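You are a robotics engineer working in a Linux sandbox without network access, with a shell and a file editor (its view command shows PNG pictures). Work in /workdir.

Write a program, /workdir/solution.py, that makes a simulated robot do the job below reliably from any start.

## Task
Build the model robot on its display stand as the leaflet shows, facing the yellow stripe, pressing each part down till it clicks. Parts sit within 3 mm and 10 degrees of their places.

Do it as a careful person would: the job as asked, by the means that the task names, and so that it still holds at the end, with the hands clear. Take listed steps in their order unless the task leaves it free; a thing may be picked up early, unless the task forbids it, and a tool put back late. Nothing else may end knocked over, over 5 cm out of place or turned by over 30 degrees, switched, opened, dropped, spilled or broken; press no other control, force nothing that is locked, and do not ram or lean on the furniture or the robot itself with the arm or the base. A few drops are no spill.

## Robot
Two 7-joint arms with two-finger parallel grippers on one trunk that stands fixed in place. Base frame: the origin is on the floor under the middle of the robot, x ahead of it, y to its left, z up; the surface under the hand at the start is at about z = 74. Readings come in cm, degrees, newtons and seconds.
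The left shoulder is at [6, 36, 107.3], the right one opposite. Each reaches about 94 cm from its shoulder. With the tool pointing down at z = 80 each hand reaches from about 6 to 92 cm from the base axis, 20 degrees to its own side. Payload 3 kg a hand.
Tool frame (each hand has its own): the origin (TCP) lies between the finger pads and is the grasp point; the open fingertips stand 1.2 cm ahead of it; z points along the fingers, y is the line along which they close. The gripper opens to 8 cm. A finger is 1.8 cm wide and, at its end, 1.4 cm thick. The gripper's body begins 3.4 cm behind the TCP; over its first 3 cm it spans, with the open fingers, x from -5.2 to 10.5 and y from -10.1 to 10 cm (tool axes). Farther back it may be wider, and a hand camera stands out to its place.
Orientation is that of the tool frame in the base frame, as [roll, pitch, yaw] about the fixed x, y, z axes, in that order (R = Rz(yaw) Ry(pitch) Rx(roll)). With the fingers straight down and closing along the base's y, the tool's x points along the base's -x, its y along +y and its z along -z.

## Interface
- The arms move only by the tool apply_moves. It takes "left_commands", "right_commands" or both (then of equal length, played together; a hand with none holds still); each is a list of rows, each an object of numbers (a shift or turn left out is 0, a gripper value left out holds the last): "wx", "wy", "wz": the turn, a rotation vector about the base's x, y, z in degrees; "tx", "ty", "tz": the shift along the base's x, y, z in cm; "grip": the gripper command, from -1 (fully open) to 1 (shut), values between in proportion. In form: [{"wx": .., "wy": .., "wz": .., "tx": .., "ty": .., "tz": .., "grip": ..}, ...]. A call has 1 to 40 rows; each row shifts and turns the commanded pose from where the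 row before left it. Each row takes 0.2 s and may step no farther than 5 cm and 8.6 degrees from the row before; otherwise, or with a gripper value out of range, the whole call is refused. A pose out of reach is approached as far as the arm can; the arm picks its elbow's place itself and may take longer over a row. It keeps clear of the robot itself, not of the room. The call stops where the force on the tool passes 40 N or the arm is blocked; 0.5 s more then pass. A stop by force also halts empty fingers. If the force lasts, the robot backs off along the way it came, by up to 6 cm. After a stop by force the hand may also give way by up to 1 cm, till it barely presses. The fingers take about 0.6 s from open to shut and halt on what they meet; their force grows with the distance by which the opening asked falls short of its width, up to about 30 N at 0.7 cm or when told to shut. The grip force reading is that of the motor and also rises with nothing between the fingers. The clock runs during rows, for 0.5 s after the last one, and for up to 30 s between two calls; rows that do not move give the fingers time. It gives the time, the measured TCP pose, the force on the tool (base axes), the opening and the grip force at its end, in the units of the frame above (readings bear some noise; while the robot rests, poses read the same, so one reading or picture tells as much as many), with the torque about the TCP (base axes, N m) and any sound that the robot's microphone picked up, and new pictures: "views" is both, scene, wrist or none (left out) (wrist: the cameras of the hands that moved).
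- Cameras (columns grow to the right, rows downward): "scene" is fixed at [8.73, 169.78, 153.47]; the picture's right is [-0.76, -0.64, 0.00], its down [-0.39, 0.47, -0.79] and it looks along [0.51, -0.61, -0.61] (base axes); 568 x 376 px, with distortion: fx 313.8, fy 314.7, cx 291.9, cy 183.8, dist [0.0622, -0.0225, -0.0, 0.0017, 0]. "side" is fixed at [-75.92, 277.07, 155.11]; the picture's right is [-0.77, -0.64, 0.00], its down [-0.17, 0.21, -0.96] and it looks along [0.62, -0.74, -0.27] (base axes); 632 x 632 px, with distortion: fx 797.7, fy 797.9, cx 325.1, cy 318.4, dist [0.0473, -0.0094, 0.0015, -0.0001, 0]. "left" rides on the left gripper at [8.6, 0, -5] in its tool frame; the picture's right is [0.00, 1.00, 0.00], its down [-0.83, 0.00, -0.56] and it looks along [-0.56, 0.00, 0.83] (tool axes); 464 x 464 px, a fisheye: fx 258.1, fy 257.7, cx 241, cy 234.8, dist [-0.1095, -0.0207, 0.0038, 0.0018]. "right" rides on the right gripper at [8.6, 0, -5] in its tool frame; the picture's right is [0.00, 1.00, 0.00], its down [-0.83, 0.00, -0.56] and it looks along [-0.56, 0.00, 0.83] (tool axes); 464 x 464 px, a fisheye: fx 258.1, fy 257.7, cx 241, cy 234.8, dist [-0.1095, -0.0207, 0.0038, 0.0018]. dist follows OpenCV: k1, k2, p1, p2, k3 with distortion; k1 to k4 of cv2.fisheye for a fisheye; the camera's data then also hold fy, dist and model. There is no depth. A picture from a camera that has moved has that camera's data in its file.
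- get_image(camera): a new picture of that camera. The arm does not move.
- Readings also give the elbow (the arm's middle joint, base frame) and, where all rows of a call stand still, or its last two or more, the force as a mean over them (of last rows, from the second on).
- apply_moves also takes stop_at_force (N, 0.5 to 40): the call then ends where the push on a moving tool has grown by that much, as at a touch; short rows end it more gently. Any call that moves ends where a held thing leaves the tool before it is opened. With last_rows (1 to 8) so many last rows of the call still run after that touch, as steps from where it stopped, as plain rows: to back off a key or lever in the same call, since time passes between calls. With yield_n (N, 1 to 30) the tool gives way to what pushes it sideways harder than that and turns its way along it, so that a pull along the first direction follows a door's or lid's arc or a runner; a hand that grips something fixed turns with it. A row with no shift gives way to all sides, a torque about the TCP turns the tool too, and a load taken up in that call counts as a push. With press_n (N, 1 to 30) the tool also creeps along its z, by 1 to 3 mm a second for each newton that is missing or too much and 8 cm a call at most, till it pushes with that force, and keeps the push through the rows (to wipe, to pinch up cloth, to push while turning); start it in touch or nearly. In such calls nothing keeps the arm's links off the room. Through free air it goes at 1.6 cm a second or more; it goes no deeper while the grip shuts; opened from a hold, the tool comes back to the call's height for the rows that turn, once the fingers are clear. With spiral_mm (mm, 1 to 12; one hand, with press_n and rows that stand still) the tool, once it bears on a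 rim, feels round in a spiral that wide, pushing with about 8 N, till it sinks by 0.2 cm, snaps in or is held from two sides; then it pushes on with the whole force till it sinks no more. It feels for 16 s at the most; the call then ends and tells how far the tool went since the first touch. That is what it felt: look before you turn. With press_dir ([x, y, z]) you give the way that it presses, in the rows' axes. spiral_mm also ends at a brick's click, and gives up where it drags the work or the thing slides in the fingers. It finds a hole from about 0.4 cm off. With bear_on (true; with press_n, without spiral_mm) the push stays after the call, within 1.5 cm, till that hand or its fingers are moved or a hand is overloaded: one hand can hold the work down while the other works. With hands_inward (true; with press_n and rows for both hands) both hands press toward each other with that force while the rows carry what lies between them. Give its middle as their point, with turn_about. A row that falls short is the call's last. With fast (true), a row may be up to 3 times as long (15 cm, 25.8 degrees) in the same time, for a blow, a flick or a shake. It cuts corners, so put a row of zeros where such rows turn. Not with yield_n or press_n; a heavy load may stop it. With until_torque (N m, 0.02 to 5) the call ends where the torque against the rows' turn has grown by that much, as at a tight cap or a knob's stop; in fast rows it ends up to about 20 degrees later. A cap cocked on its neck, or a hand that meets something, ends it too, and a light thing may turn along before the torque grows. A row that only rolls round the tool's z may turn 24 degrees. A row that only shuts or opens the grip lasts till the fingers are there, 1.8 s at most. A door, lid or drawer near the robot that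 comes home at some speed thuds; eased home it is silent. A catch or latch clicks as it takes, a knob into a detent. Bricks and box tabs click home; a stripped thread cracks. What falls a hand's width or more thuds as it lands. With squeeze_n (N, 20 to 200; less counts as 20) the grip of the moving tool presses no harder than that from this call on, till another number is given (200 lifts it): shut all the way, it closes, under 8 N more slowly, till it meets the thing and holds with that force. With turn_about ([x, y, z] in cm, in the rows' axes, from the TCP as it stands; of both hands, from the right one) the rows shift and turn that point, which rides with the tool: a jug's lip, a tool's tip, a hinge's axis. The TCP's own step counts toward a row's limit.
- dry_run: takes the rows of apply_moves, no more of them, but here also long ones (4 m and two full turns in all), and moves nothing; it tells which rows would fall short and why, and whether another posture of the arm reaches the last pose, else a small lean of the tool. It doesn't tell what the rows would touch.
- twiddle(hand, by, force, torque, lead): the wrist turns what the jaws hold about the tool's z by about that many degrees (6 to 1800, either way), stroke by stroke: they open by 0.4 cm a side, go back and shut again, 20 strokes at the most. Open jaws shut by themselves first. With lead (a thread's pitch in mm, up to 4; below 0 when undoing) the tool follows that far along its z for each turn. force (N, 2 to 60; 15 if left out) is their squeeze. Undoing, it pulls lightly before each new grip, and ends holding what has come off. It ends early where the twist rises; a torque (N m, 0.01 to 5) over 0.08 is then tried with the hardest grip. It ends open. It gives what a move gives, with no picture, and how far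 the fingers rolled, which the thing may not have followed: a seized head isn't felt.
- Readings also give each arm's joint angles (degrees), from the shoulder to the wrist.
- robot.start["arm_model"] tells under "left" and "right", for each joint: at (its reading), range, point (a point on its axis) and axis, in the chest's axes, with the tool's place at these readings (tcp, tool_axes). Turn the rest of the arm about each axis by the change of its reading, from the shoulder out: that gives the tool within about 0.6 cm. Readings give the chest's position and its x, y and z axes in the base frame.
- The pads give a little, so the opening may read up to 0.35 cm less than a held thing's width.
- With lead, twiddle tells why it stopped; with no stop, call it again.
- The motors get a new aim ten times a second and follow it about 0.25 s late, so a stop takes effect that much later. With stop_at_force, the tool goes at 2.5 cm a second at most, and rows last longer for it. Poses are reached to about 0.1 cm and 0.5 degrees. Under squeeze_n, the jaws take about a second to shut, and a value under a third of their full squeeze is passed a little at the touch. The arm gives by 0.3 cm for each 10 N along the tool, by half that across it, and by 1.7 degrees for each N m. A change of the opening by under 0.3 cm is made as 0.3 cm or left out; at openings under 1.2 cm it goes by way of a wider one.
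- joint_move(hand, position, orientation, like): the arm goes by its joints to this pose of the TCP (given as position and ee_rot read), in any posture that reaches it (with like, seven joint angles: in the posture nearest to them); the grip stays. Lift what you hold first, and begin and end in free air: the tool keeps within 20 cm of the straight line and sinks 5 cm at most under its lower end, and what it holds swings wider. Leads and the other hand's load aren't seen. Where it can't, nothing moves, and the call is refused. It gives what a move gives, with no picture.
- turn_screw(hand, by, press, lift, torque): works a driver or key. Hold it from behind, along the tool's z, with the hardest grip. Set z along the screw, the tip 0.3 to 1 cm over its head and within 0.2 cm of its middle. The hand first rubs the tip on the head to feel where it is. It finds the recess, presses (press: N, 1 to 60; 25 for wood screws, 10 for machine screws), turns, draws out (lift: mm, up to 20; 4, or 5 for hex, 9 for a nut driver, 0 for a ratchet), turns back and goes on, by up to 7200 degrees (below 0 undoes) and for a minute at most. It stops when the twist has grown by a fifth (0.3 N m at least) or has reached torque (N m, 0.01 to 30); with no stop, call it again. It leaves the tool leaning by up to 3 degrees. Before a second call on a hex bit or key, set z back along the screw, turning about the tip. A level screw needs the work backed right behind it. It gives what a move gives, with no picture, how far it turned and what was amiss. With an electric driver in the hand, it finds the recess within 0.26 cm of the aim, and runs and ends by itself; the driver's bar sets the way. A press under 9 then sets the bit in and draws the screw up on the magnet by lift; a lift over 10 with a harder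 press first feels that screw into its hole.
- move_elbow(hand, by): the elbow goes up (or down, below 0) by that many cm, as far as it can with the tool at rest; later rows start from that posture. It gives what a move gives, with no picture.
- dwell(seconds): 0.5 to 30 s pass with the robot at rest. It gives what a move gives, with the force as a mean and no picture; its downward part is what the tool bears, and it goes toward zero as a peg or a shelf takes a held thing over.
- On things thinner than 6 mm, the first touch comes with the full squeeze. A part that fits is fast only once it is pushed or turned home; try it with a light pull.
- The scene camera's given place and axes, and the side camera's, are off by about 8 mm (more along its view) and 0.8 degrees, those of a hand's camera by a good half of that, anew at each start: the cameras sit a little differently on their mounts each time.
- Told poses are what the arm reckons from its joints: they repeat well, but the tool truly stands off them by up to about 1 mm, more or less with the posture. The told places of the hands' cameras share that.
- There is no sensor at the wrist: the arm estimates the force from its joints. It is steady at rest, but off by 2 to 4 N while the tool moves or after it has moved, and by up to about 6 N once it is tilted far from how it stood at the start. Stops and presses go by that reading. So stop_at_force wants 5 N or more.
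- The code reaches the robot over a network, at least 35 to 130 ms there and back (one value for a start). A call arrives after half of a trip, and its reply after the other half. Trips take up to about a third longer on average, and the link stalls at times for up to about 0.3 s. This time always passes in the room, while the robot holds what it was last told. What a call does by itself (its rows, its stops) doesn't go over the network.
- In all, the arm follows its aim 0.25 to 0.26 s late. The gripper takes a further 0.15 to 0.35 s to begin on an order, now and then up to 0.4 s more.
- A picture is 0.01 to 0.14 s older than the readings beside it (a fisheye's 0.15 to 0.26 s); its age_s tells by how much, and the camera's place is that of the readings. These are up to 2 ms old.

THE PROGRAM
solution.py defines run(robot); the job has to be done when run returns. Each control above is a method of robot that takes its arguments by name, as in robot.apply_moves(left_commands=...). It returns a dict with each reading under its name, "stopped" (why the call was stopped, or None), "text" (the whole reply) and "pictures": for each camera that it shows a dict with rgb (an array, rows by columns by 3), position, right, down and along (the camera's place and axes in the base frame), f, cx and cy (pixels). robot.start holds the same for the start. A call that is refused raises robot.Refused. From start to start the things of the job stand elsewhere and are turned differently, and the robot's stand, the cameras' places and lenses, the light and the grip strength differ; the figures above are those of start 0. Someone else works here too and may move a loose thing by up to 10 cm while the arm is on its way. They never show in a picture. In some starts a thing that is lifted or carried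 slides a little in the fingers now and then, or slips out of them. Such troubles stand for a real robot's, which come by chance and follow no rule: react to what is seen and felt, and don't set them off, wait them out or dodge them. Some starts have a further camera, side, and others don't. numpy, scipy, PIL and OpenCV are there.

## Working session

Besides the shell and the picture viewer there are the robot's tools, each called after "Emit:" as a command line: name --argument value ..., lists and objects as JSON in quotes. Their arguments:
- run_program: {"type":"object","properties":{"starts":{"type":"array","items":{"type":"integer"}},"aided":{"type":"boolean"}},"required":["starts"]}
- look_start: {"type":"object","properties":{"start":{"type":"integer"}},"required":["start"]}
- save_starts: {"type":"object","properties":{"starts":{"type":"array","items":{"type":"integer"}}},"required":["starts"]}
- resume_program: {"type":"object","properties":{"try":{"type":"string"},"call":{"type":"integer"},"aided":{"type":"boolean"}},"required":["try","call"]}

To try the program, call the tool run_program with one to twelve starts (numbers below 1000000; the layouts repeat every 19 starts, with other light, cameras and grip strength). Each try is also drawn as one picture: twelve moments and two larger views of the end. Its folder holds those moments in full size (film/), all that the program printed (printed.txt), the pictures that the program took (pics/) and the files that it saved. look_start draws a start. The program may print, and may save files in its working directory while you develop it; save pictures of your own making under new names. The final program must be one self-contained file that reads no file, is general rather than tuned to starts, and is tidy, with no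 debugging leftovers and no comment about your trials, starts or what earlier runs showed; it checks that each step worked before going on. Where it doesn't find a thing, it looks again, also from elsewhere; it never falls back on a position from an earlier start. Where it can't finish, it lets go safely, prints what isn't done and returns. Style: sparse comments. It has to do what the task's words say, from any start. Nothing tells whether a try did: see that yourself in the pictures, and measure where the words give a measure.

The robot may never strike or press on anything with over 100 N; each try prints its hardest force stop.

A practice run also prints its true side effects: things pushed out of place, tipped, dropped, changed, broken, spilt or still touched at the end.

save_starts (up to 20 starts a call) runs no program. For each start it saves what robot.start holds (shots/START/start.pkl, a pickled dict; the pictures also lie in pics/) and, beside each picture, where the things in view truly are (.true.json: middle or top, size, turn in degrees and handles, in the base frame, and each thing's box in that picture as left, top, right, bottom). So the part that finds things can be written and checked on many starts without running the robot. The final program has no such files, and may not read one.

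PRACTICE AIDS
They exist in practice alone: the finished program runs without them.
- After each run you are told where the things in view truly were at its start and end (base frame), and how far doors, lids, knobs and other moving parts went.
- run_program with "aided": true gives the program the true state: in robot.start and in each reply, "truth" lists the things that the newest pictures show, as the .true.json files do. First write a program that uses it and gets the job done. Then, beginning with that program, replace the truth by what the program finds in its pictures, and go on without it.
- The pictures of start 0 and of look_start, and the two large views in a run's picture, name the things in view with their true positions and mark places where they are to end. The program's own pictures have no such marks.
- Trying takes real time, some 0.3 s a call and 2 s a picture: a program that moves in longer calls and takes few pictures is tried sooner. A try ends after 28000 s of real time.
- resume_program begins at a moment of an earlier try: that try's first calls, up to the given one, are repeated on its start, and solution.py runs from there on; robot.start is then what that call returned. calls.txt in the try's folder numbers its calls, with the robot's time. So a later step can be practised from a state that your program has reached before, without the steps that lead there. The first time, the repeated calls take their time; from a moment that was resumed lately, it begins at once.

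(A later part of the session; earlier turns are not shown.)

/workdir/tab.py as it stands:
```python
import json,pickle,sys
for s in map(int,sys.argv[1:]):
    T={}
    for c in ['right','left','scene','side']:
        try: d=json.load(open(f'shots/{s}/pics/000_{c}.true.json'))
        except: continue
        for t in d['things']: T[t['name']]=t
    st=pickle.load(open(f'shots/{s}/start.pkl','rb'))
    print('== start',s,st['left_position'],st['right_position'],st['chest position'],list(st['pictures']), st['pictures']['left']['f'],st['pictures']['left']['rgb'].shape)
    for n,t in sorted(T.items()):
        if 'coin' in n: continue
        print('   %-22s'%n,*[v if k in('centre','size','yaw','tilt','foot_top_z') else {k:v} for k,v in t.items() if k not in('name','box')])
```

```bash
cd /workdir; python3 tab.py 7 8 9 10 11 12 13 14 15 16 17 18 | grep -v -e radio -e calculator -e keys
```

```text
== start 7 [63.82, 23.09, 99.65] [52.53, -21.7, 100.16] [-0.01, 0.0, 107.29] ['scene', 'right', 'left', 'side'] 258.1 (464, 464, 3)
   green shoulder guard   [50.8, -13.8, 75.6] [2.8, 3.0, 1.6] -79.0 0 [74.8, 76.4]
   green trimmed arm      [41.9, -10.7, 75.9] [4.0, 6.8, 6.6] 170.0 60 [72.5, 79.3]
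   green trimmed leg      [54.8, -22.6, 76.3] [3.2, 4.8, 7.5] 23.0 92 [74.6, 78.0]
   red shoulder guard     [52.7, 31.6, 75.6] [2.8, 3.0, 1.6] -13.0 0 [74.8, 76.4]
   red trimmed arm        [43.3, 8.2, 76.7] [4.0, 6.8, 6.6] -139.0 92 [74.6, 78.9]
   red trimmed leg        [40.5, -1.4, 75.8] [3.2, 4.8, 7.5] 169.0 83 [73.8, 77.8]
   robot backpack         [66.4, 36.1, 75.8] [3.8, 2.0, 4.6] 40.0 91 [74.7, 76.9]
   robot chest            [43.5, 34.5, 77.3] [8.6, 5.3, 5.1] 87.0 0 [74.8, 79.9]
   robot head             [44.2, -39.8, 76.4] [3.0, 2.8, 3.2] 56.0 0 [74.8, 78.0]
   robot mallet           [64.0, -25.0, 75.6] [1.6, 3.0, 5.6] -93.0 89 [74.7, 76.4]
   robot shield           [56.1, -37.3, 75.9] [4.0, 2.3, 6.0] 6.0 90 [74.8, 77.0]
   robot waist            [61.6, 22.4, 76.0] [6.4, 3.4, 2.4] 99.0 0 [74.8, 77.2]
   yellow beacon          [43.6, -26.5, 75.5] [1.6, 1.6, 2.0] -1.0 90 [74.5, 76.6]
== start 8 [64.3, 19.19, 102.38] [58.46, -33.59, 98.87] [0.03, 0.01, 107.3] ['scene', 'right', 'left', 'side'] 258.1 (464, 464, 3)
   green shoulder guard   [57.0, -46.7, 75.6] [2.8, 3.0, 1.6] -118.0 0 [74.8, 76.4]
   green trimmed arm      [52.9, -24.0, 76.2] [4.0, 6.8, 6.6] 4.0 70 [73.2, 79.3]
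   green trimmed leg      [54.6, -36.8, 76.3] [3.2, 4.8, 7.5] 6.0 92 [74.6, 78.0]
   red shoulder guard     [41.6, 25.5, 75.6] [2.8, 3.0, 1.6] -167.0 0 [74.8, 76.4]
   red trimmed arm        [51.7, 2.0, 76.7] [4.0, 6.8, 6.6] -175.0 91 [74.6, 78.8]
   red trimmed leg        [42.9, 2.4, 76.4] [3.2, 4.8, 7.5] 28.0 90 [74.8, 78.0]
   robot backpack         [59.4, 32.7, 75.8] [3.8, 2.0, 4.6] -101.0 90 [74.8, 76.8]
   robot chest            [64.0, 17.6, 77.3] [8.6, 5.3, 5.1] -58.0 0 [74.8, 79.9]
   robot head             [63.7, -49.1, 76.4] [3.0, 2.8, 3.2] -179.0 0 [74.8, 78.0]
   robot leaflet          [77.4, -34.7, 87.3] [42.0, 19.3, 26.5] -91.0 0 [74.0, 100.5]
   robot mallet           [46.8, -46.7, 75.6] [1.6, 3.0, 5.6] 59.0 89 [74.7, 76.4]
   robot shield           [40.9, -32.0, 75.8] [4.0, 2.3, 6.0] -116.0 101 [73.9, 77.7]
   robot waist            [40.5, -3.7, 75.7] [6.4, 3.4, 2.4] 90.0 20 [74.0, 77.4]
   yellow beacon          [64.3, -39.6, 75.5] [1.6, 1.6, 2.0] 37.0 90 [74.5, 76.6]
== start 9 [55.52, 28.6, 105.58] [56.98, -24.94, 103.26] [-0.02, -0.01, 107.29] ['scene', 'right', 'left', 'side'] 258.1 (464, 464, 3)
   blue craft board       [63.5, 0.0, 76.2] [88.0, 24.0, 4.5] -90.0 0 [74.0, 78.5]
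   display stand          [67.0, 0.0, 75.8] [14.0, 12.0, 2.1] -90.0 0 [74.8, 76.9]
   green shoulder guard   [70.1, -15.2, 75.6] [2.8, 3.0, 1.6] -82.0 0 [74.8, 76.4]
   green trimmed arm      [62.1, -44.6, 75.9] [4.0, 6.8, 6.6] -122.0 60 [72.5, 79.3]
   green trimmed leg      [53.7, -12.2, 76.3] [3.2, 4.8, 7.5] -134.0 92 [74.6, 78.0]
   red shoulder guard     [51.9, 30.7, 75.6] [2.8, 3.0, 1.6] 41.0 0 [74.8, 76.4]
   red trimmed arm        [48.8, 6.2, 76.1] [4.0, 6.8, 6.6] 177.0 104 [73.4, 78.9]
   red trimmed leg        [53.1, 15.3, 76.4] [3.2, 4.8, 7.5] 1.0 90 [74.8, 78.0]
   robot backpack         [54.9, 38.9, 75.8] [3.8, 2.0, 4.6] -12.0 90 [74.8, 76.8]
   robot chest            [63.5, 26.0, 77.3] [8.6, 5.3, 5.1] 96.0 0 [74.8, 79.9]
   robot head             [52.7, -39.0, 76.4] [3.0, 2.8, 3.2] 4.0 0 [74.8, 78.0]
   robot leaflet          [87.9, -23.0, 87.3] [42.0, 19.3, 26.5] -90.0 0 [74.0, 100.5]
   robot mallet           [63.0, -22.5, 75.6] [1.6, 3.0, 5.6] -34.0 89 [74.7, 76.4]
   robot shield           [70.7, -26.3, 75.9] [4.0, 2.3, 6.0] 137.0 90 [74.8, 77.0]
   robot waist            [54.2, 25.5, 76.0] [6.4, 3.4, 2.4] 179.0 0 [74.8, 77.2]
   yellow beacon          [57.1, -23.8, 75.5] [1.6, 1.6, 2.0] -49.0 90 [74.5, 76.6]
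== start 10 [63.29, 26.41, 103.58] [53.32, -19.35, 103.89] [-0.01, 0.0, 107.31] ['scene', 'right', 'left', 'side'] 258.1 (464, 464, 3)
   green shoulder guard   [74.0, -15.6, 75.6] [2.8, 3.0, 1.6] 158.0 0 [74.8, 76.4]
   green trimmed arm      [64.7, -17.2, 76.2] [4.0, 6.8, 6.6] -2.0 70 [73.2, 79.3]
   green trimmed leg      [50.0, -27.5, 75.9] [3.2, 4.8, 7.5] -180.0 108 [73.0, 78.7]
   red shoulder guard     [56.6, 9.1, 75.6] [2.8, 3.0, 1.6] -73.0 0 [74.8, 76.4]
   red trimmed arm        [55.1, -3.9, 76.7] [4.0, 6.8, 6.6] 157.0 91 [74.6, 78.8]
   red trimmed leg        [60.6, 21.8, 76.4] [3.2, 4.8, 7.5] -19.0 90 [74.8, 78.0]
   robot backpack         [65.8, 38.9, 75.8] [3.8, 2.0, 4.6] 114.0 90 [74.8, 76.8]
   robot chest            [64.8, 30.9, 77.3] [8.6, 5.3, 5.1] 93.0 0 [74.8, 79.9]
   robot head             [50.4, -17.8, 76.1] [3.0, 2.8, 3.2] 77.0 21 [74.0, 78.2]
   robot mallet           [64.8, -26.5, 75.6] [1.6, 3.0, 5.6] -67.0 89 [74.7, 76.4]
   robot shield           [64.8, -37.0, 75.9] [4.0, 2.3, 6.0] -105.0 90 [74.8, 77.0]
   robot waist            [74.0, 14.7, 76.0] [6.4, 3.4, 2.4] 114.0 0 [74.8, 77.2]
   yellow beacon          [73.6, -33.7, 75.5] [1.6, 1.6, 2.0] -10.0 90 [74.5, 76.6]
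== start 11 [56.64, 21.65, 108.27] [59.33, -31.24, 107.11] [-0.01, -0.0, 107.29] ['scene', 'right', 'left', 'side'] 258.1 (464, 464, 3)
   blue craft board       [68.5, -10.0, 76.2] [88.0, 24.0, 4.5] -90.0 0 [74.0, 78.5]
   display stand          [72.0, -10.0, 75.8] [14.0, 12.0, 2.1] -90.0 0 [74.8, 76.9]
   green shoulder guard   [69.2, -36.1, 75.6] [2.8, 3.0, 1.6] -113.0 0 [74.8, 76.4]
   green trimmed arm      [58.9, -46.1, 76.2] [4.0, 6.8, 6.6] 38.0 70 [73.2, 79.2]
   green trimmed leg      [57.5, -22.8, 76.3] [3.2, 4.8, 7.5] 50.0 92 [74.6, 78.0]
   red shoulder guard     [61.3, 7.2, 75.6] [2.8, 3.0, 1.6] 47.0 0 [74.8, 76.4]
   red trimmed arm        [58.5, -14.0, 76.7] [4.0, 6.8, 6.6] 138.0 91 [74.6, 78.8]
   red trimmed leg        [54.5, 1.9, 75.4] [3.2, 4.8, 7.5] 140.0 87 [72.5, 78.3]
   robot backpack         [58.9, 31.5, 75.8] [3.8, 2.0, 4.6] -8.0 90 [74.8, 76.8]
   robot chest            [74.0, 22.5, 77.3] [8.6, 5.3, 5.1] -100.0 0 [74.8, 79.9]
   robot head             [79.4, -21.7, 76.4] [3.0, 2.8, 3.2] -6.0 0 [74.8, 78.0]
   robot mallet           [78.8, -51.5, 75.6] [1.6, 3.0, 5.6] 69.0 89 [74.7, 76.4]
   robot shield           [55.7, -34.9, 75.8] [4.0, 2.3, 6.0] -57.0 101 [73.9, 77.7]
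   robot waist            [76.1, 3.1, 76.0] [6.4, 3.4, 2.4] 34.0 0 [74.8, 77.2]
   yellow beacon          [82.3, -44.4, 74.9] [1.6, 1.6, 2.0] 54.0 134 [73.5, 76.4]
== start 12 [58.37, 19.9, 100.57] [63.13, -27.55, 106.51] [0.01, -0.0, 107.3] ['scene', 'right', 'left', 'side'] 258.1 (464, 464, 3)
   green shoulder guard   [79.6, -40.8, 75.6] [2.8, 3.0, 1.6] -173.0 0 [74.8, 76.4]
   green trimmed arm      [62.3, -32.2, 76.2] [4.0, 6.8, 6.6] 102.0 70 [73.2, 79.3]
   green trimmed leg      [55.8, -12.7, 76.2] [3.2, 4.8, 7.5] -180.0 81 [73.7, 78.6]
   red shoulder guard     [60.0, 19.3, 75.6] [2.8, 3.0, 1.6] -85.0 0 [74.8, 76.4]
   red trimmed arm        [77.1, 29.7, 76.7] [4.0, 6.8, 6.6] 172.0 91 [74.6, 78.8]
   red trimmed leg        [60.0, 0.4, 76.4] [3.2, 4.8, 7.5] -140.0 90 [74.8, 78.0]
   robot backpack         [57.9, 36.5, 75.8] [3.8, 2.0, 4.6] -123.0 90 [74.8, 76.8]
   robot chest            [78.2, 18.7, 77.3] [8.6, 5.3, 5.1] -71.0 0 [74.8, 79.9]
   robot head             [65.1, -46.1, 76.4] [3.0, 2.8, 3.2] -49.0 0 [74.8, 78.0]
   robot mallet           [78.6, -19.4, 75.6] [1.6, 3.0, 5.6] -154.0 89 [74.7, 76.4]
   robot shield           [75.0, -33.8, 75.9] [4.0, 2.3, 6.0] -34.0 90 [74.8, 77.0]
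   robot waist            [68.6, 20.3, 76.0] [6.4, 3.4, 2.4] 93.0 0 [74.8, 77.2]
   yellow beacon          [76.7, -23.1, 75.5] [1.6, 1.6, 2.0] 80.0 90 [74.5, 76.6]
== start 13 [60.42, 13.76, 109.13] [47.79, -27.58, 109.18] [-0.0, -0.01, 107.3] ['scene', 'right', 'left', 'side'] 258.1 (464, 464, 3)
   green shoulder guard   [62.0, -49.4, 75.6] [2.8, 3.0, 1.6] 91.0 0 [74.8, 76.4]
   green trimmed arm      [70.7, -24.2, 76.2] [4.0, 6.8, 6.6] 130.0 70 [73.2, 79.3]
   green trimmed leg      [77.1, -33.3, 76.3] [3.2, 4.8, 7.5] 42.0 92 [74.6, 78.0]
   red shoulder guard     [62.8, 7.5, 75.6] [2.8, 3.0, 1.6] 151.0 0 [74.8, 76.4]
   red trimmed arm        [72.7, 2.7, 76.7] [4.0, 6.8, 6.6] -114.0 91 [74.6, 78.8]
   red trimmed leg        [62.5, -3.9, 76.4] [3.2, 4.8, 7.5] 28.0 90 [74.8, 78.0]
   robot backpack         [61.9, 28.5, 75.8] [3.8, 2.0, 4.6] 44.0 90 [74.8, 76.8]
   robot chest            [74.7, 15.1, 77.3] [8.6, 5.3, 5.1] -86.0 0 [74.8, 79.9]
   robot head             [77.2, -44.2, 76.4] [3.0, 2.8, 3.2] -115.0 0 [74.8, 78.0]
   robot mallet           [62.4, -34.2, 75.6] [1.6, 3.0, 5.6] 7.0 89 [74.7, 76.4]
   robot shield           [67.8, -52.4, 75.9] [4.0, 2.3, 6.0] 36.0 90 [74.8, 77.0]
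   robot waist            [72.4, 23.7, 76.0] [6.4, 3.4, 2.4] 23.0 0 [74.8, 77.2]
   yellow beacon          [78.3, -25.1, 75.5] [1.6, 1.6, 2.0] -38.0 90 [74.5, 76.6]
== start 14 [64.73, 15.44, 99.14] [56.41, -32.12, 103.15] [0.0, -0.0, 107.29] ['scene', 'right', 'left', 'side'] 258.1 (464, 464, 3)
   green shoulder guard   [40.6, -29.2, 75.3] [2.8, 3.0, 1.6] 90.0 22 [74.0, 76.6]
   green trimmed arm      [53.3, -39.9, 76.2] [4.0, 6.8, 6.6] -140.0 76 [73.0, 79.4]
   green trimmed leg      [44.5, -11.8, 76.3] [3.2, 4.8, 7.5] -83.0 92 [74.6, 78.0]
   red shoulder guard     [46.7, 10.7, 75.6] [2.8, 3.0, 1.6] 13.0 0 [74.8, 76.4]
   red trimmed arm        [54.6, 9.3, 76.7] [4.0, 6.8, 6.6] 136.0 91 [74.6, 78.8]
   red trimmed leg        [40.7, -2.3, 76.4] [3.2, 4.8, 7.5] 161.0 90 [74.8, 78.0]
   robot backpack         [44.1, 34.8, 75.8] [3.8, 2.0, 4.6] -144.0 90 [74.8, 76.8]
   robot chest            [59.5, 29.6, 77.3] [8.6, 5.3, 5.1] -138.0 0 [74.8, 79.9]
   robot head             [62.4, -23.9, 76.4] [3.0, 2.8, 3.2] -100.0 0 [74.8, 78.0]
   robot mallet           [45.3, -42.7, 75.6] [1.6, 3.0, 5.6] -95.0 89 [74.7, 76.4]
   robot shield           [55.0, -45.9, 75.9] [4.0, 2.3, 6.0] -140.0 90 [74.8, 77.0]
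   robot waist            [51.7, 19.2, 76.0] [6.4, 3.4, 2.4] 66.0 0 [74.8, 77.2]
   yellow beacon          [46.3, -36.6, 75.6] [1.6, 1.6, 2.0] 32.0 94 [74.7, 76.5]
== start 15 [54.27, 25.94, 103.17] [60.03, -26.25, 109.12] [0.01, -0.02, 107.31] ['scene', 'right', 'left', 'side'] 258.1 (464, 464, 3)
   green shoulder guard   [52.9, -11.5, 75.6] [2.8, 3.0, 1.6] 46.0 0 [74.8, 76.4]
   green trimmed arm      [62.2, -17.7, 76.2] [4.0, 6.8, 6.6] -51.0 70 [73.2, 79.3]
   green trimmed leg      [54.3, -23.2, 76.3] [3.2, 4.8, 7.5] -176.0 92 [74.6, 78.0]
   red shoulder guard     [45.2, 31.4, 75.2] [2.8, 3.0, 1.6] -3.0 19 [74.0, 76.4]
   red trimmed arm        [52.4, 16.2, 76.7] [4.0, 6.8, 6.6] -56.0 91 [74.6, 78.8]
   red trimmed leg        [48.9, -0.7, 76.4] [3.2, 4.8, 7.5] -50.0 90 [74.8, 78.0]
   robot backpack         [70.1, 19.1, 75.9] [3.8, 2.0, 4.6] 95.0 89 [74.8, 76.9]
   robot chest            [64.7, 30.1, 77.3] [8.6, 5.3, 5.1] -86.0 0 [74.8, 79.9]
   robot head             [68.7, -26.9, 76.4] [3.0, 2.8, 3.2] -60.0 0 [74.8, 78.0]
   robot mallet           [43.8, -27.6, 74.9] [1.6, 3.0, 5.6] -178.0 83 [73.5, 76.4]
   robot shield           [68.0, -40.1, 75.7] [4.0, 2.3, 6.0] -18.0 100 [74.0, 77.5]
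   robot waist            [51.1, 10.2, 76.0] [6.4, 3.4, 2.4] -175.0 0 [74.8, 77.2]
   yellow beacon          [44.4, -10.3, 75.0] [1.6, 1.6, 2.0] -170.0 0 [74.0, 75.9]
== start 16 [49.23, 15.44, 103.55] [59.5, -36.25, 99.93] [-0.02, -0.01, 107.28] ['scene', 'right', 'left', 'side'] 258.1 (464, 464, 3)
   green shoulder guard   [63.7, -12.4, 75.6] [2.8, 3.0, 1.6] -30.0 0 [74.8, 76.4]
   green trimmed arm      [71.5, -40.9, 76.2] [4.0, 6.8, 6.6] 87.0 73 [73.1, 79.3]
   green trimmed leg      [70.6, -50.0, 76.1] [3.2, 4.8, 7.5] -87.0 93 [73.7, 78.5]
   red shoulder guard     [59.9, 25.4, 75.2] [2.8, 3.0, 1.6] 162.0 18 [74.0, 76.4]
   red trimmed arm        [74.9, 7.4, 76.7] [4.0, 6.8, 6.6] -123.0 91 [74.6, 78.8]
   red trimmed leg        [66.6, -5.1, 76.4] [3.2, 4.8, 7.5] 40.0 90 [74.8, 78.0]
   robot backpack         [72.1, 33.2, 75.8] [3.8, 2.0, 4.6] 93.0 90 [74.8, 76.8]
   robot chest            [67.3, 9.3, 77.3] [8.6, 5.3, 5.1] -80.0 0 [74.8, 79.9]
   robot head             [70.6, -32.5, 76.4] [3.0, 2.8, 3.2] -125.0 0 [74.8, 78.0]
   robot leaflet          [97.9, -28.0, 87.3] [42.0, 19.3, 26.5] -90.0 0 [74.0, 100.5]
   robot mallet           [61.4, -20.0, 75.3] [1.6, 3.0, 5.6] -148.0 100 [74.0, 76.5]
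   robot shield           [71.7, -24.9, 75.9] [4.0, 2.3, 6.0] -101.0 90 [74.8, 77.0]
   robot waist            [71.2, 19.5, 76.0] [6.4, 3.4, 2.4] -90.0 0 [74.8, 77.2]
   spares drawer          [73.1, -75.4, 102.4] {'handles': [[73.1, -68.5, 104.0]]} {'moves': 'slides'} {'axis': [0.0, 1.0, 0.0]} {'now': 0.0} {'shut_open': [0.0, 9.5]}
   washers drawer         [73.1, -75.4, 108.3] {'handles': [[73.1, -68.5, 109.9]]} {'moves': 'slides'} {'axis': [0.0, 1.0, 0.0]} {'now': 0.0} {'shut_open': [0.0, 9.5]}
   yellow beacon          [63.1, -43.7, 75.5] [1.6, 1.6, 2.0] -37.0 90 [74.5, 76.6]
== start 17 [62.68, 23.98, 105.75] [50.36, -22.32, 104.55] [0.0, 0.0, 107.3] ['scene', 'right', 'left', 'side'] 258.1 (464, 464, 3)
   blue craft board       [68.5, 10.0, 76.2] [88.0, 24.0, 4.5] -90.0 0 [74.0, 78.5]
   display stand          [72.0, 10.0, 75.8] [14.0, 12.0, 2.1] -90.0 0 [74.8, 76.9]
   green shoulder guard   [66.4, -11.8, 75.6] [2.8, 3.0, 1.6] 93.0 0 [74.8, 76.4]
   green trimmed arm      [76.2, -3.9, 76.2] [4.0, 6.8, 6.6] 122.0 70 [73.2, 79.3]
   green trimmed leg      [62.1, -6.9, 76.3] [3.2, 4.8, 7.5] 94.0 92 [74.6, 78.0]
   red shoulder guard     [55.9, 38.9, 75.4] [2.8, 3.0, 1.6] 179.0 30 [74.0, 76.8]
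   red trimmed arm        [71.8, 23.6, 76.7] [4.0, 6.8, 6.6] 1.0 91 [74.6, 78.8]
   red trimmed leg        [61.9, 4.2, 76.4] [3.2, 4.8, 7.5] 19.0 90 [74.8, 78.0]
   robot backpack         [66.2, 55.3, 75.5] [3.8, 2.0, 4.6] 85.0 90 [74.0, 77.0]
   robot chest            [61.5, 12.4, 77.3] [8.6, 5.3, 5.1] 100.0 0 [74.8, 79.9]
   robot head             [79.8, -33.0, 76.4] [3.0, 2.8, 3.2] 13.0 0 [74.8, 78.0]
   robot mallet           [62.8, -27.4, 75.6] [1.6, 3.0, 5.6] -176.0 89 [74.7, 76.4]
   robot shield           [64.3, -19.7, 75.9] [4.0, 2.3, 6.0] 58.0 90 [74.8, 77.0]
   robot waist            [55.2, 24.2, 75.7] [6.4, 3.4, 2.4] -105.0 15 [73.9, 77.5]
   yellow beacon          [79.1, -15.8, 75.5] [1.6, 1.6, 2.0] 97.0 90 [74.5, 76.6]
== start 18 [58.71, 29.76, 109.11] [59.57, -17.99, 105.47] [-0.02, -0.0, 107.31] ['scene', 'right', 'left', 'side'] 258.1 (464, 464, 3)
   blue craft board       [68.5, 0.0, 76.2] [88.0, 24.0, 4.5] -90.0 0 [74.0, 78.5]
   display stand          [72.0, 0.0, 75.8] [14.0, 12.0, 2.1] -90.0 0 [74.8, 76.9]
   green shoulder guard   [75.6, -23.9, 75.6] [2.8, 3.0, 1.6] -18.0 0 [74.8, 76.4]
   green trimmed arm      [75.9, -15.6, 76.2] [4.0, 6.8, 6.6] 115.0 70 [73.2, 79.3]
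   green trimmed leg      [67.4, -21.6, 76.3] [3.2, 4.8, 7.5] 38.0 92 [74.6, 78.0]
   red shoulder guard     [65.4, 35.6, 75.6] [2.8, 3.0, 1.6] -160.0 0 [74.8, 76.4]
   red trimmed arm        [75.5, 16.6, 76.7] [4.0, 6.8, 6.6] 126.0 91 [74.6, 78.8]
   red trimmed leg        [58.7, 25.8, 76.4] [3.2, 4.8, 7.5] -60.0 90 [74.8, 78.0]
   robot backpack         [69.2, 45.2, 75.5] [3.8, 2.0, 4.6] -88.0 90 [74.0, 77.0]
   robot chest            [74.7, 25.1, 77.3] [8.6, 5.3, 5.1] -86.0 0 [74.8, 79.9]
   robot head             [57.3, -8.3, 76.4] [3.0, 2.8, 3.2] 167.0 0 [74.8, 78.0]
   robot mallet           [79.7, -30.3, 75.3] [1.6, 3.0, 5.6] 0.0 101 [74.0, 76.6]
   robot shield           [55.2, -38.6, 75.7] [4.0, 2.3, 6.0] 146.0 83 [73.8, 77.5]
   robot waist            [61.3, 1.9, 76.0] [6.4, 3.4, 2.4] -67.0 0 [74.8, 77.2]
   yellow beacon          [68.7, -34.1, 75.5] [1.6, 1.6, 2.0] -13.0 90 [74.5, 76.6]
```

```bash
cd /workdir; mkdir -p v; python3 -c "
from PIL import Image
im=Image.open('shots/0/pics/000_right.png').rotate(180).resize((1392,1392),Image.LANCZOS); im.save('v/a.png')
"
```

```text
(no output)
```

View /workdir/v/a.png

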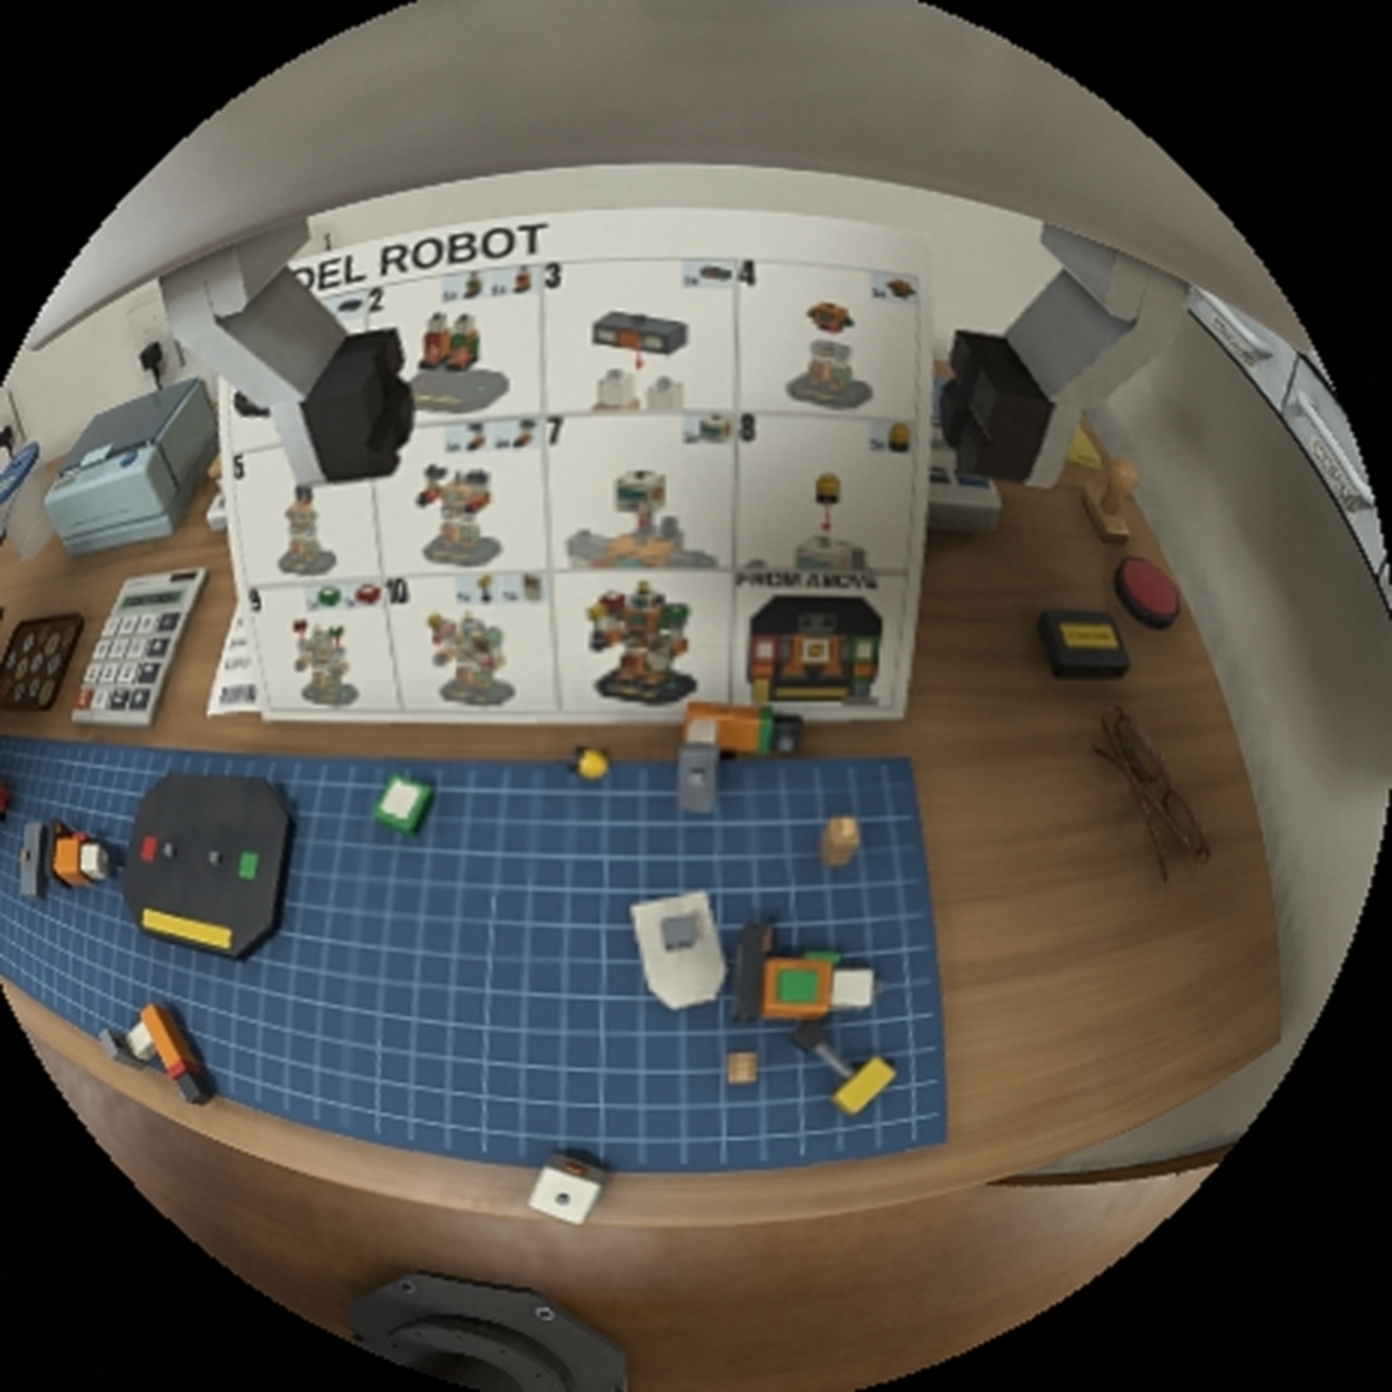

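```bash
cd /workdir; cat > base.py <<'E'
import numpy as np, pickle
from scipy.spatial.transform import Rotation as Rot

DOWN=np.diag([-1.,1,-1])
CAMP=np.array([8.6,0,-5.])
def rz(a): return Rot.from_euler('z',a,degrees=True).as_matrix()
def ry(a): return Rot.from_euler('y',a,degrees=True).as_matrix()
def rx(a): return Rot.from_euler('x',a,degrees=True).as_matrix()
class Bot:
    def __init__(s,robot):
        s.r=robot; s.last=robot.start; s.log=[]
    def pose(s,h):
        return np.array(s.last[h+'_position'],float),Rot.from_euler('xyz',s.last[h+'_ee_rot'],degrees=True).as_matrix()
    def rows(s,p0,R0,p,R,step=4.5,turn=8.0):
        w=Rot.from_matrix(R@R0.T).as_rotvec(degrees=True); d=p-p0
        n=int(max(1,np.ceil(np.linalg.norm(d)/step),np.ceil(np.linalg.norm(w)/turn)))
        return [dict(tx=d[0]/n,ty=d[1]/n,tz=d[2]/n,wx=w[0]/n,wy=w[1]/n,wz=w[2]/n) for _ in range(n)]
    def call(s,h,rows,**k):
        s.last=s.r.apply_moves(**{h+'_commands':rows},**k)
        if s.last['stopped']: print('STOP',s.last['stopped'])
        return s.last
    def go(s,h,p,R,step=4.5,**k):
        p0,R0=s.pose(h); rows=s.rows(p0,R0,np.array(p,float),R,step)
        s.call(h,rows,**k)
        p1,R1=s.pose(h)
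        print('go',h,np.round(p,1),'err',np.round(p1-p,2),round(np.degrees(Rot.from_matrix(R@R1.T).magnitude()),2),s.last[h+'_joint angles'])
    def grip(s,h,w,**k):
        return s.call(h,[dict(grip=1-w/4.)],**k)
    def snap(s,h,tag=''):
        r=s.r.get_image(camera=h)
        s.log.append(dict(tag=tag,hand=h,pic=r['pictures'][h],truth=r.get('truth'),pose=s.pose(h),width=s.last[h+'_gripper_width']))
        return r
    def save(s,name='log.pkl'):
        pickle.dump(s.log,open(name,'wb'))
E
cat base.py > solution.py; cat >> solution.py <<'E'

def run(robot):
    b=Bot(robot)
    print(robot.start.keys())
    print(robot.start.get('truth'))
    h='right'
    # leaflet of start 0: centre about (87.9,-28), leaning back
    R=ry(-30)@DOWN
    for z in (104,97,90):
        for y in (-14,-23,-33,-42):
            x=77+(z-90)*0.6
            b.go(h,[x,y,z],R)
            r=b.snap(h,'leaf')
    print(r.keys()); print(r['text'])
    b.go(h,[60,-30,104],DOWN)
    b.save()
E
python3 tab.py 9 | grep leaf
```

```text
   robot leaflet          [87.9, -23.0, 87.3] [42.0, 19.3, 26.5] -90.0 0 [74.0, 100.5]
```

Emit:
run_program --starts '[0]' --aided true

```text
start 0: the program ran to its end; ended at 21 s after 25 calls; force stops 0; side effects: none; picture: runs/003_start0/film.png
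truly, at the start (base frame, cm): red trimmed leg middle [65.3, 12.2, 76.4], turned 19.0 degrees; green trimmed leg middle [62.1, -36.5, 76.3], turned -95.0 degrees; robot waist middle [63.6, 20.7, 76.0], turned -170.0 degrees; robot chest middle [66.9, 31.1, 77.3], turned 91.0 degrees; robot backpack middle [71.8, 40.7, 75.8], turned -78.0 degrees; red trimmed arm middle [51.7, 1.8, 76.7], turned 107.0 degrees; red shoulder guard middle [50.6, 34.2, 75.4], turned -64.0 degrees; green trimmed arm middle [74.8, -33.4, 75.9], turned -7.0 degrees; green shoulder guard middle [71.9, -14.4, 75.6], turned -109.0 degrees; robot head middle [50.4, -24.4, 76.1], turned -23.0 degrees; yellow beacon middle [74.9, -25.0, 75.5], turned -22.0 degrees; robot shield middle [64.0, -30.0, 75.9], turned 102.0 degrees; robot mallet middle [57.4, -37.7, 75.6], turned 41.0 degrees; five hundred yen coin middle [80.5, 28.1, 74.5], turned 0.0 degrees; fifty yen coin middle [80.5, 34.8, 74.5], turned -31.0 degrees; fifty yen coin middle [81.1, 31.2, 74.5], turned 141.0 degrees
truly, at the end (base frame, cm): red trimmed leg middle [65.3, 12.2, 76.4], turned 19.0 degrees; green trimmed leg middle [62.1, -36.5, 76.3], turned -95.0 degrees; robot waist middle [63.6, 20.7, 76.0], turned -170.0 degrees; robot chest middle [66.9, 31.1, 77.3], turned 91.0 degrees; robot backpack middle [71.8, 40.7, 75.8], turned -78.0 degrees; red trimmed arm middle [51.7, 1.8, 76.7], turned 107.0 degrees; red shoulder guard middle [50.6, 34.2, 75.4], turned -64.0 degrees; green trimmed arm middle [74.8, -33.4, 75.9], turned -7.0 degrees; green shoulder guard middle [71.9, -14.4, 75.6], turned -109.0 degrees; robot head middle [50.4, -24.4, 76.1], turned -23.0 degrees; yellow beacon middle [74.9, -25.0, 75.5],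 turned -22.0 degrees; robot shield middle [64.0, -30.0, 75.9], turned 102.0 degrees; robot mallet middle [57.4, -37.7, 75.6], turned 41.0 degrees; five hundred yen coin middle [80.5, 28.1, 74.5], turned 0.0 degrees; fifty yen coin middle [80.5, 34.8, 74.5], turned -31.0 degrees; fifty yen coin middle [81.1, 31.2, 74.5], turned 141.0 degrees
truly, parts that move: cash box lid turns from 0 (shut) to 95 (open) degrees: -0 at the start, -0 to -0 on the way, -0 at the end; erasers drawer slides from 0 (shut) to 95 (open) mm: 0 at the start, 0 to 0 on the way, 0 at the end; dice drawer slides from 0 (shut) to 95 (open) mm: 0 at the start, 0 to 0 on the way, 0 at the end; corks drawer slides from 0 (shut) to 95 (open) mm: 0 at the start, 0 to 0 on the way, 0 at the end; label maker power button slides from 0 (shut) to 2 (open) mm: -0 at the start, -0 to -0 on the way, -0 at the end; label maker word button slides from 0 (shut) to 2 (open) mm: -0 at the start, -0 to -0 on the way, -0 at the end; right pencil drawer slides from 0 (shut) to 300 (open) mm: 0 at the start, 0 to 0 on the way, 0 at the end
': -7.0, 'tilt': 60, 'foot_top_z': [72.5, 79.3]}, {'name': 'green shoulder guard', 'centre': [71.9, -14.4, 75.6], 'size': [2.8, 3.0, 1.6], 'yaw': -109.0, 'tilt': 0, 'foot_top_z': [74.8, 76.4]}, {'name': 'robot head', 'centre': [50.4, -24.4, 76.1], 'size': [3.0, 2.8, 3.2], 'yaw': -23.0, 'tilt': 19, 'foot_top_z': [74.0, 78.3]}, {'name': 'yellow beacon', 'centre': [74.9, -25.0, 75.5], 'size': [1.6, 1.6, 2.0], 'yaw': -22.0, 'tilt': 90, 'foot_top_z': [74.5, 76.6]}, {'name': 'robot shield', 'centre': [64.0, -30.0, 75.9], 'size': [4.0, 2.3, 6.0], 'yaw': 102.0, 'tilt': 90, 'foot_top_z': [74.8, 77.0]}, {'name': 'robot mallet', 'centre': [57.4, -37.7, 75.6], 'size': [1.6, 3.0, 5.6], 'yaw':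 41.0, 'tilt': 89, 'foot_top_z': [74.7, 76.4]}, {'name': 'five hundred yen coin', 'centre': [80.5, 28.1, 74.5], 'size': [2.6, 2.6, 0.2], 'yaw': 0.0, 'tilt': 0, 'foot_top_z': [74.4, 74.6]}, {'name': 'fifty yen coin', 'centre': [80.5, 34.8, 74.5], 'size': [2.1, 2.1, 0.2], 'yaw': -31.0, 'tilt': 0, 'foot_top_z': [74.4, 74.6]}, {'name': 'fifty yen coin', 'centre': [81.1, 31.2, 74.5], 'size': [2.1, 2.1, 0.2], 'yaw': 141.0, 'tilt': 0, 'foot_top_z': [74.4, 74.6]}]
go right [ 85.4 -14.  104. ] err [-0.06 -0.01  0.01] 0.26 [16.3, 39.3, 0.1, 75.6, -13.3, 36.8, 24.8]
go right [ 85.4 -23.  104. ] err [0.08 0.1  0.01] 0.28 [8.6, 35.1, 1.5, 83.0, -10.2, 32.6, 16.8]
go right [ 85.4 -33.  104. ] err [-0.03 -0.08  0.04] 0.14 [-0.9, 32.7, 3.7, 87.0, -5.7, 30.3, 6.0]
go right [ 85.4 -42.  104. ] err [ 0.   -0.08 -0.04] 0.4 [-9.3, 33.4, 5.8, 86.0, -1.6, 31.1, -4.1]
go right [ 81.2 -14.   97. ] err [-0.01  0.06  0.01] 0.28 [20.4, 36.3, -4.5, 91.2, -15.0, 24.4, 29.8]
go right [ 81.2 -23.   97. ] err [-0.03 -0.09 -0.01] 0.22 [11.0, 32.6, -1.5, 98.1, -11.9, 20.0, 19.9]
go right [ 81.2 -33.   97. ] err [0.08 0.22 0.04] 0.22 [-0.5, 31.0, 3.0, 101.1, -7.4, 18.0, 7.8]
go right [ 81.2 -42.   97. ] err [-0.02 -0.12 -0.01] 0.22 [-11.7, 31.4, 7.5, 100.9, -2.9, 18.0, -3.6]
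go right [ 77. -14.  90.] err [-0.05  0.05 -0.07] 0.28 [26.6, 37.2, -10.7, 102.3, -13.5, 13.1, 32.1]
go right [ 77. -23.  90.] err [ 0.   -0.04  0.03] 0.2 [15.6, 33.7, -6.4, 108.5, -12.2, 8.8, 22.6]
go right [ 77. -33.  90.] err [-0.02  0.16  0.01] 0.14 [0.7, 32.1, 1.0, 111.5, -10.0, 6.6, 10.9]
go right [ 77. -42.  90.] err [ 0.   -0.18  0.02] 0.57 [-13.4, 32.7, 8.0, 111.2, -8.0, 6.4, 0.1]
dict_keys(['stopped', 'text', 'taken', 'truth', 'pictures'])
taken
go right [ 60 -30 104] err [0.09 0.05 0.01] 0.33 [-10.4, 1.4, 16.8, 121.6, -0.4, 57.1, 6.3]
```

```bash
cd /workdir; ls runs/003_start0 runs/003_start0/pics; cat runs/003_start0/calls.txt | head; cat > cam.py <<'E'
import numpy as np, cv2
def project(pic,P):
    P=np.asarray(P,float); d=P-pic['position']
    x=d@pic['right']; y=d@pic['down']; z=d@pic['along']
    r=np.hypot(x,y)+1e-12; th=np.arctan2(r,z); k=pic['dist']; t2=th*th
    td=th*(1+t2*(k[0]+t2*(k[1]+t2*(k[2]+t2*k[3]))))
    return np.stack([pic['f']*td*x/r+pic['cx'],pic['fy']*td*y/r+pic['cy']],-1)
def rays(pic,uv):
    uv=np.asarray(uv,float); a=(uv[...,0]-pic['cx'])/pic['f']; b=(uv[...,1]-pic['cy'])/pic['fy']
    td=np.hypot(a,b)+1e-12; th=td.copy(); k=pic['dist']
    for _ in range(12):
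        t2=th*th
        f=th*(1+t2*(k[0]+t2*(k[1]+t2*(k[2]+t2*k[3]))))-td
        g=1+t2*(3*k[0]+t2*(5*k[1]+t2*(7*k[2]+9*t2*k[3])))
        th=np.clip(th-f/np.maximum(g,0.1),0,1.6)
    s=np.sin(th)/td
    return (a*s)[...,None]*pic['right']+(b*s)[...,None]*pic['down']+np.cos(th)[...,None]*pic['along']
def plane_view(pic,o,u,v,w,h,res):
    a,b=np.meshgrid((np.arange(int(w*res))/res-w/2),(np.arange(int(h*res))/res-h/2))
    P=np.array(o)+a[...,None]*np.array(u)+b[...,None]*np.array(v)
    uv=project(pic,P).astype(np.float32)
    return cv2.remap(pic['rgb'],uv[...,0],uv[...,1],cv2.INTER_CUBIC)
E
python3 -c "
import pickle,numpy as np
from PIL import Image
L=pickle.load(open('runs/003_start0/log.pkl','rb'))
ims=[np.rot90(l['pic']['rgb'],2) for l in L]
Image.fromarray(np.vstack([np.hstack(ims[i*4:i*4+4]) for i in range(3)])).save('v/a.png')
"
```

```text
runs/003_start0:
calls.txt
film
film.png
log.pkl
pics
printed.txt
solution.py

runs/003_start0/pics:
000_left.json
000_left.png
000_right.json
000_right.png
000_scene.json
000_scene.png
000_side.json
000_side.png
002_right.json
002_right.png
004_right.json
004_right.png
006_right.json
006_right.png
009_right.json
009_right.png
011_right.json
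011_right.png
013_right.json
013_right.png
016_right.json
016_right.png
018_right.json
018_right.png
020_right.json
020_right.png
023_right.json
023_right.png
025_right.json
025_right.png
027_right.json
027_right.png
1 2.2 s apply_moves
2 2.3 s get_image
3 3.2 s apply_moves
4 3.2 s get_image
5 4.4 s apply_moves
6 4.5 s get_image
7 5.5 s apply_moves
8 5.6 s get_image
9 7.7 s apply_moves
10 7.7 s get_image
```

View /workdir/v/a.png

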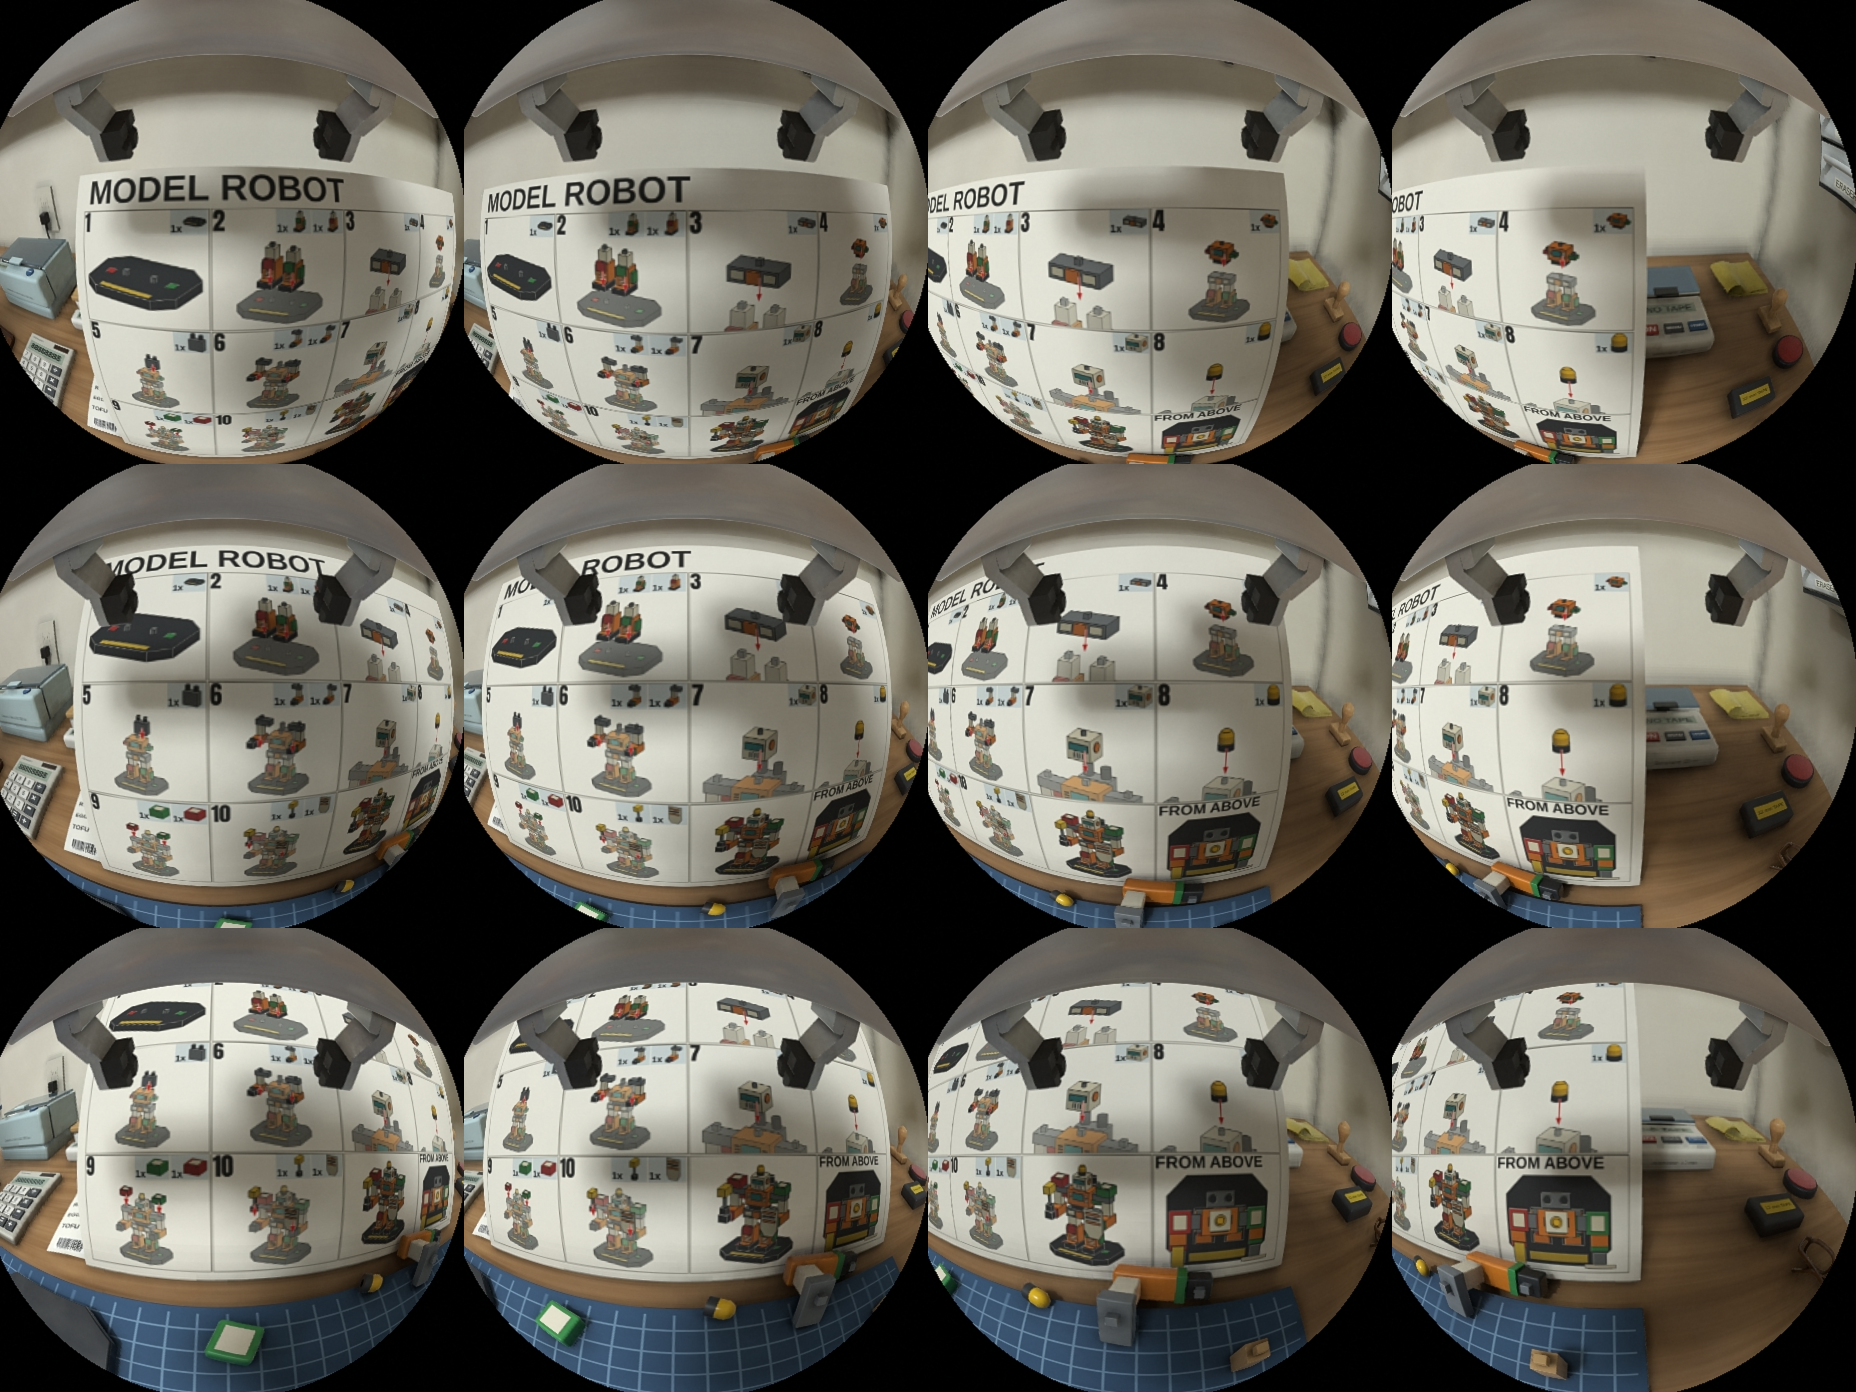

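```bash
cd /workdir; python3 -c "
import pickle,numpy as np
from PIL import Image
L=pickle.load(open('runs/003_start0/log.pkl','rb'))
ims=[np.rot90(l['pic']['rgb'],2) for l in L]
def c(i,x0,y0,w=130,h=130,s=5): return np.array(Image.fromarray(ims[i][y0:y0+h,x0:x0+w].copy()).resize((w*s,h*s),Image.BICUBIC))
r1=np.hstack([c(0,82,205),c(0,210,205),c(2,100,205)])
r2=np.hstack([c(2,218,205),c(4,85,215),c(4,210,215)])
Image.fromarray(np.vstack([r1,r2])).save('v/a.png')
r1=np.hstack([c(6,100,215),c(6,225,215),c(8,85,220)])
r2=np.hstack([c(8,210,220),c(10,100,220),c(10,228,220)])
Image.fromarray(np.vstack([r1,r2])).save('v/b.png')
"
```

```text
(no output)
```

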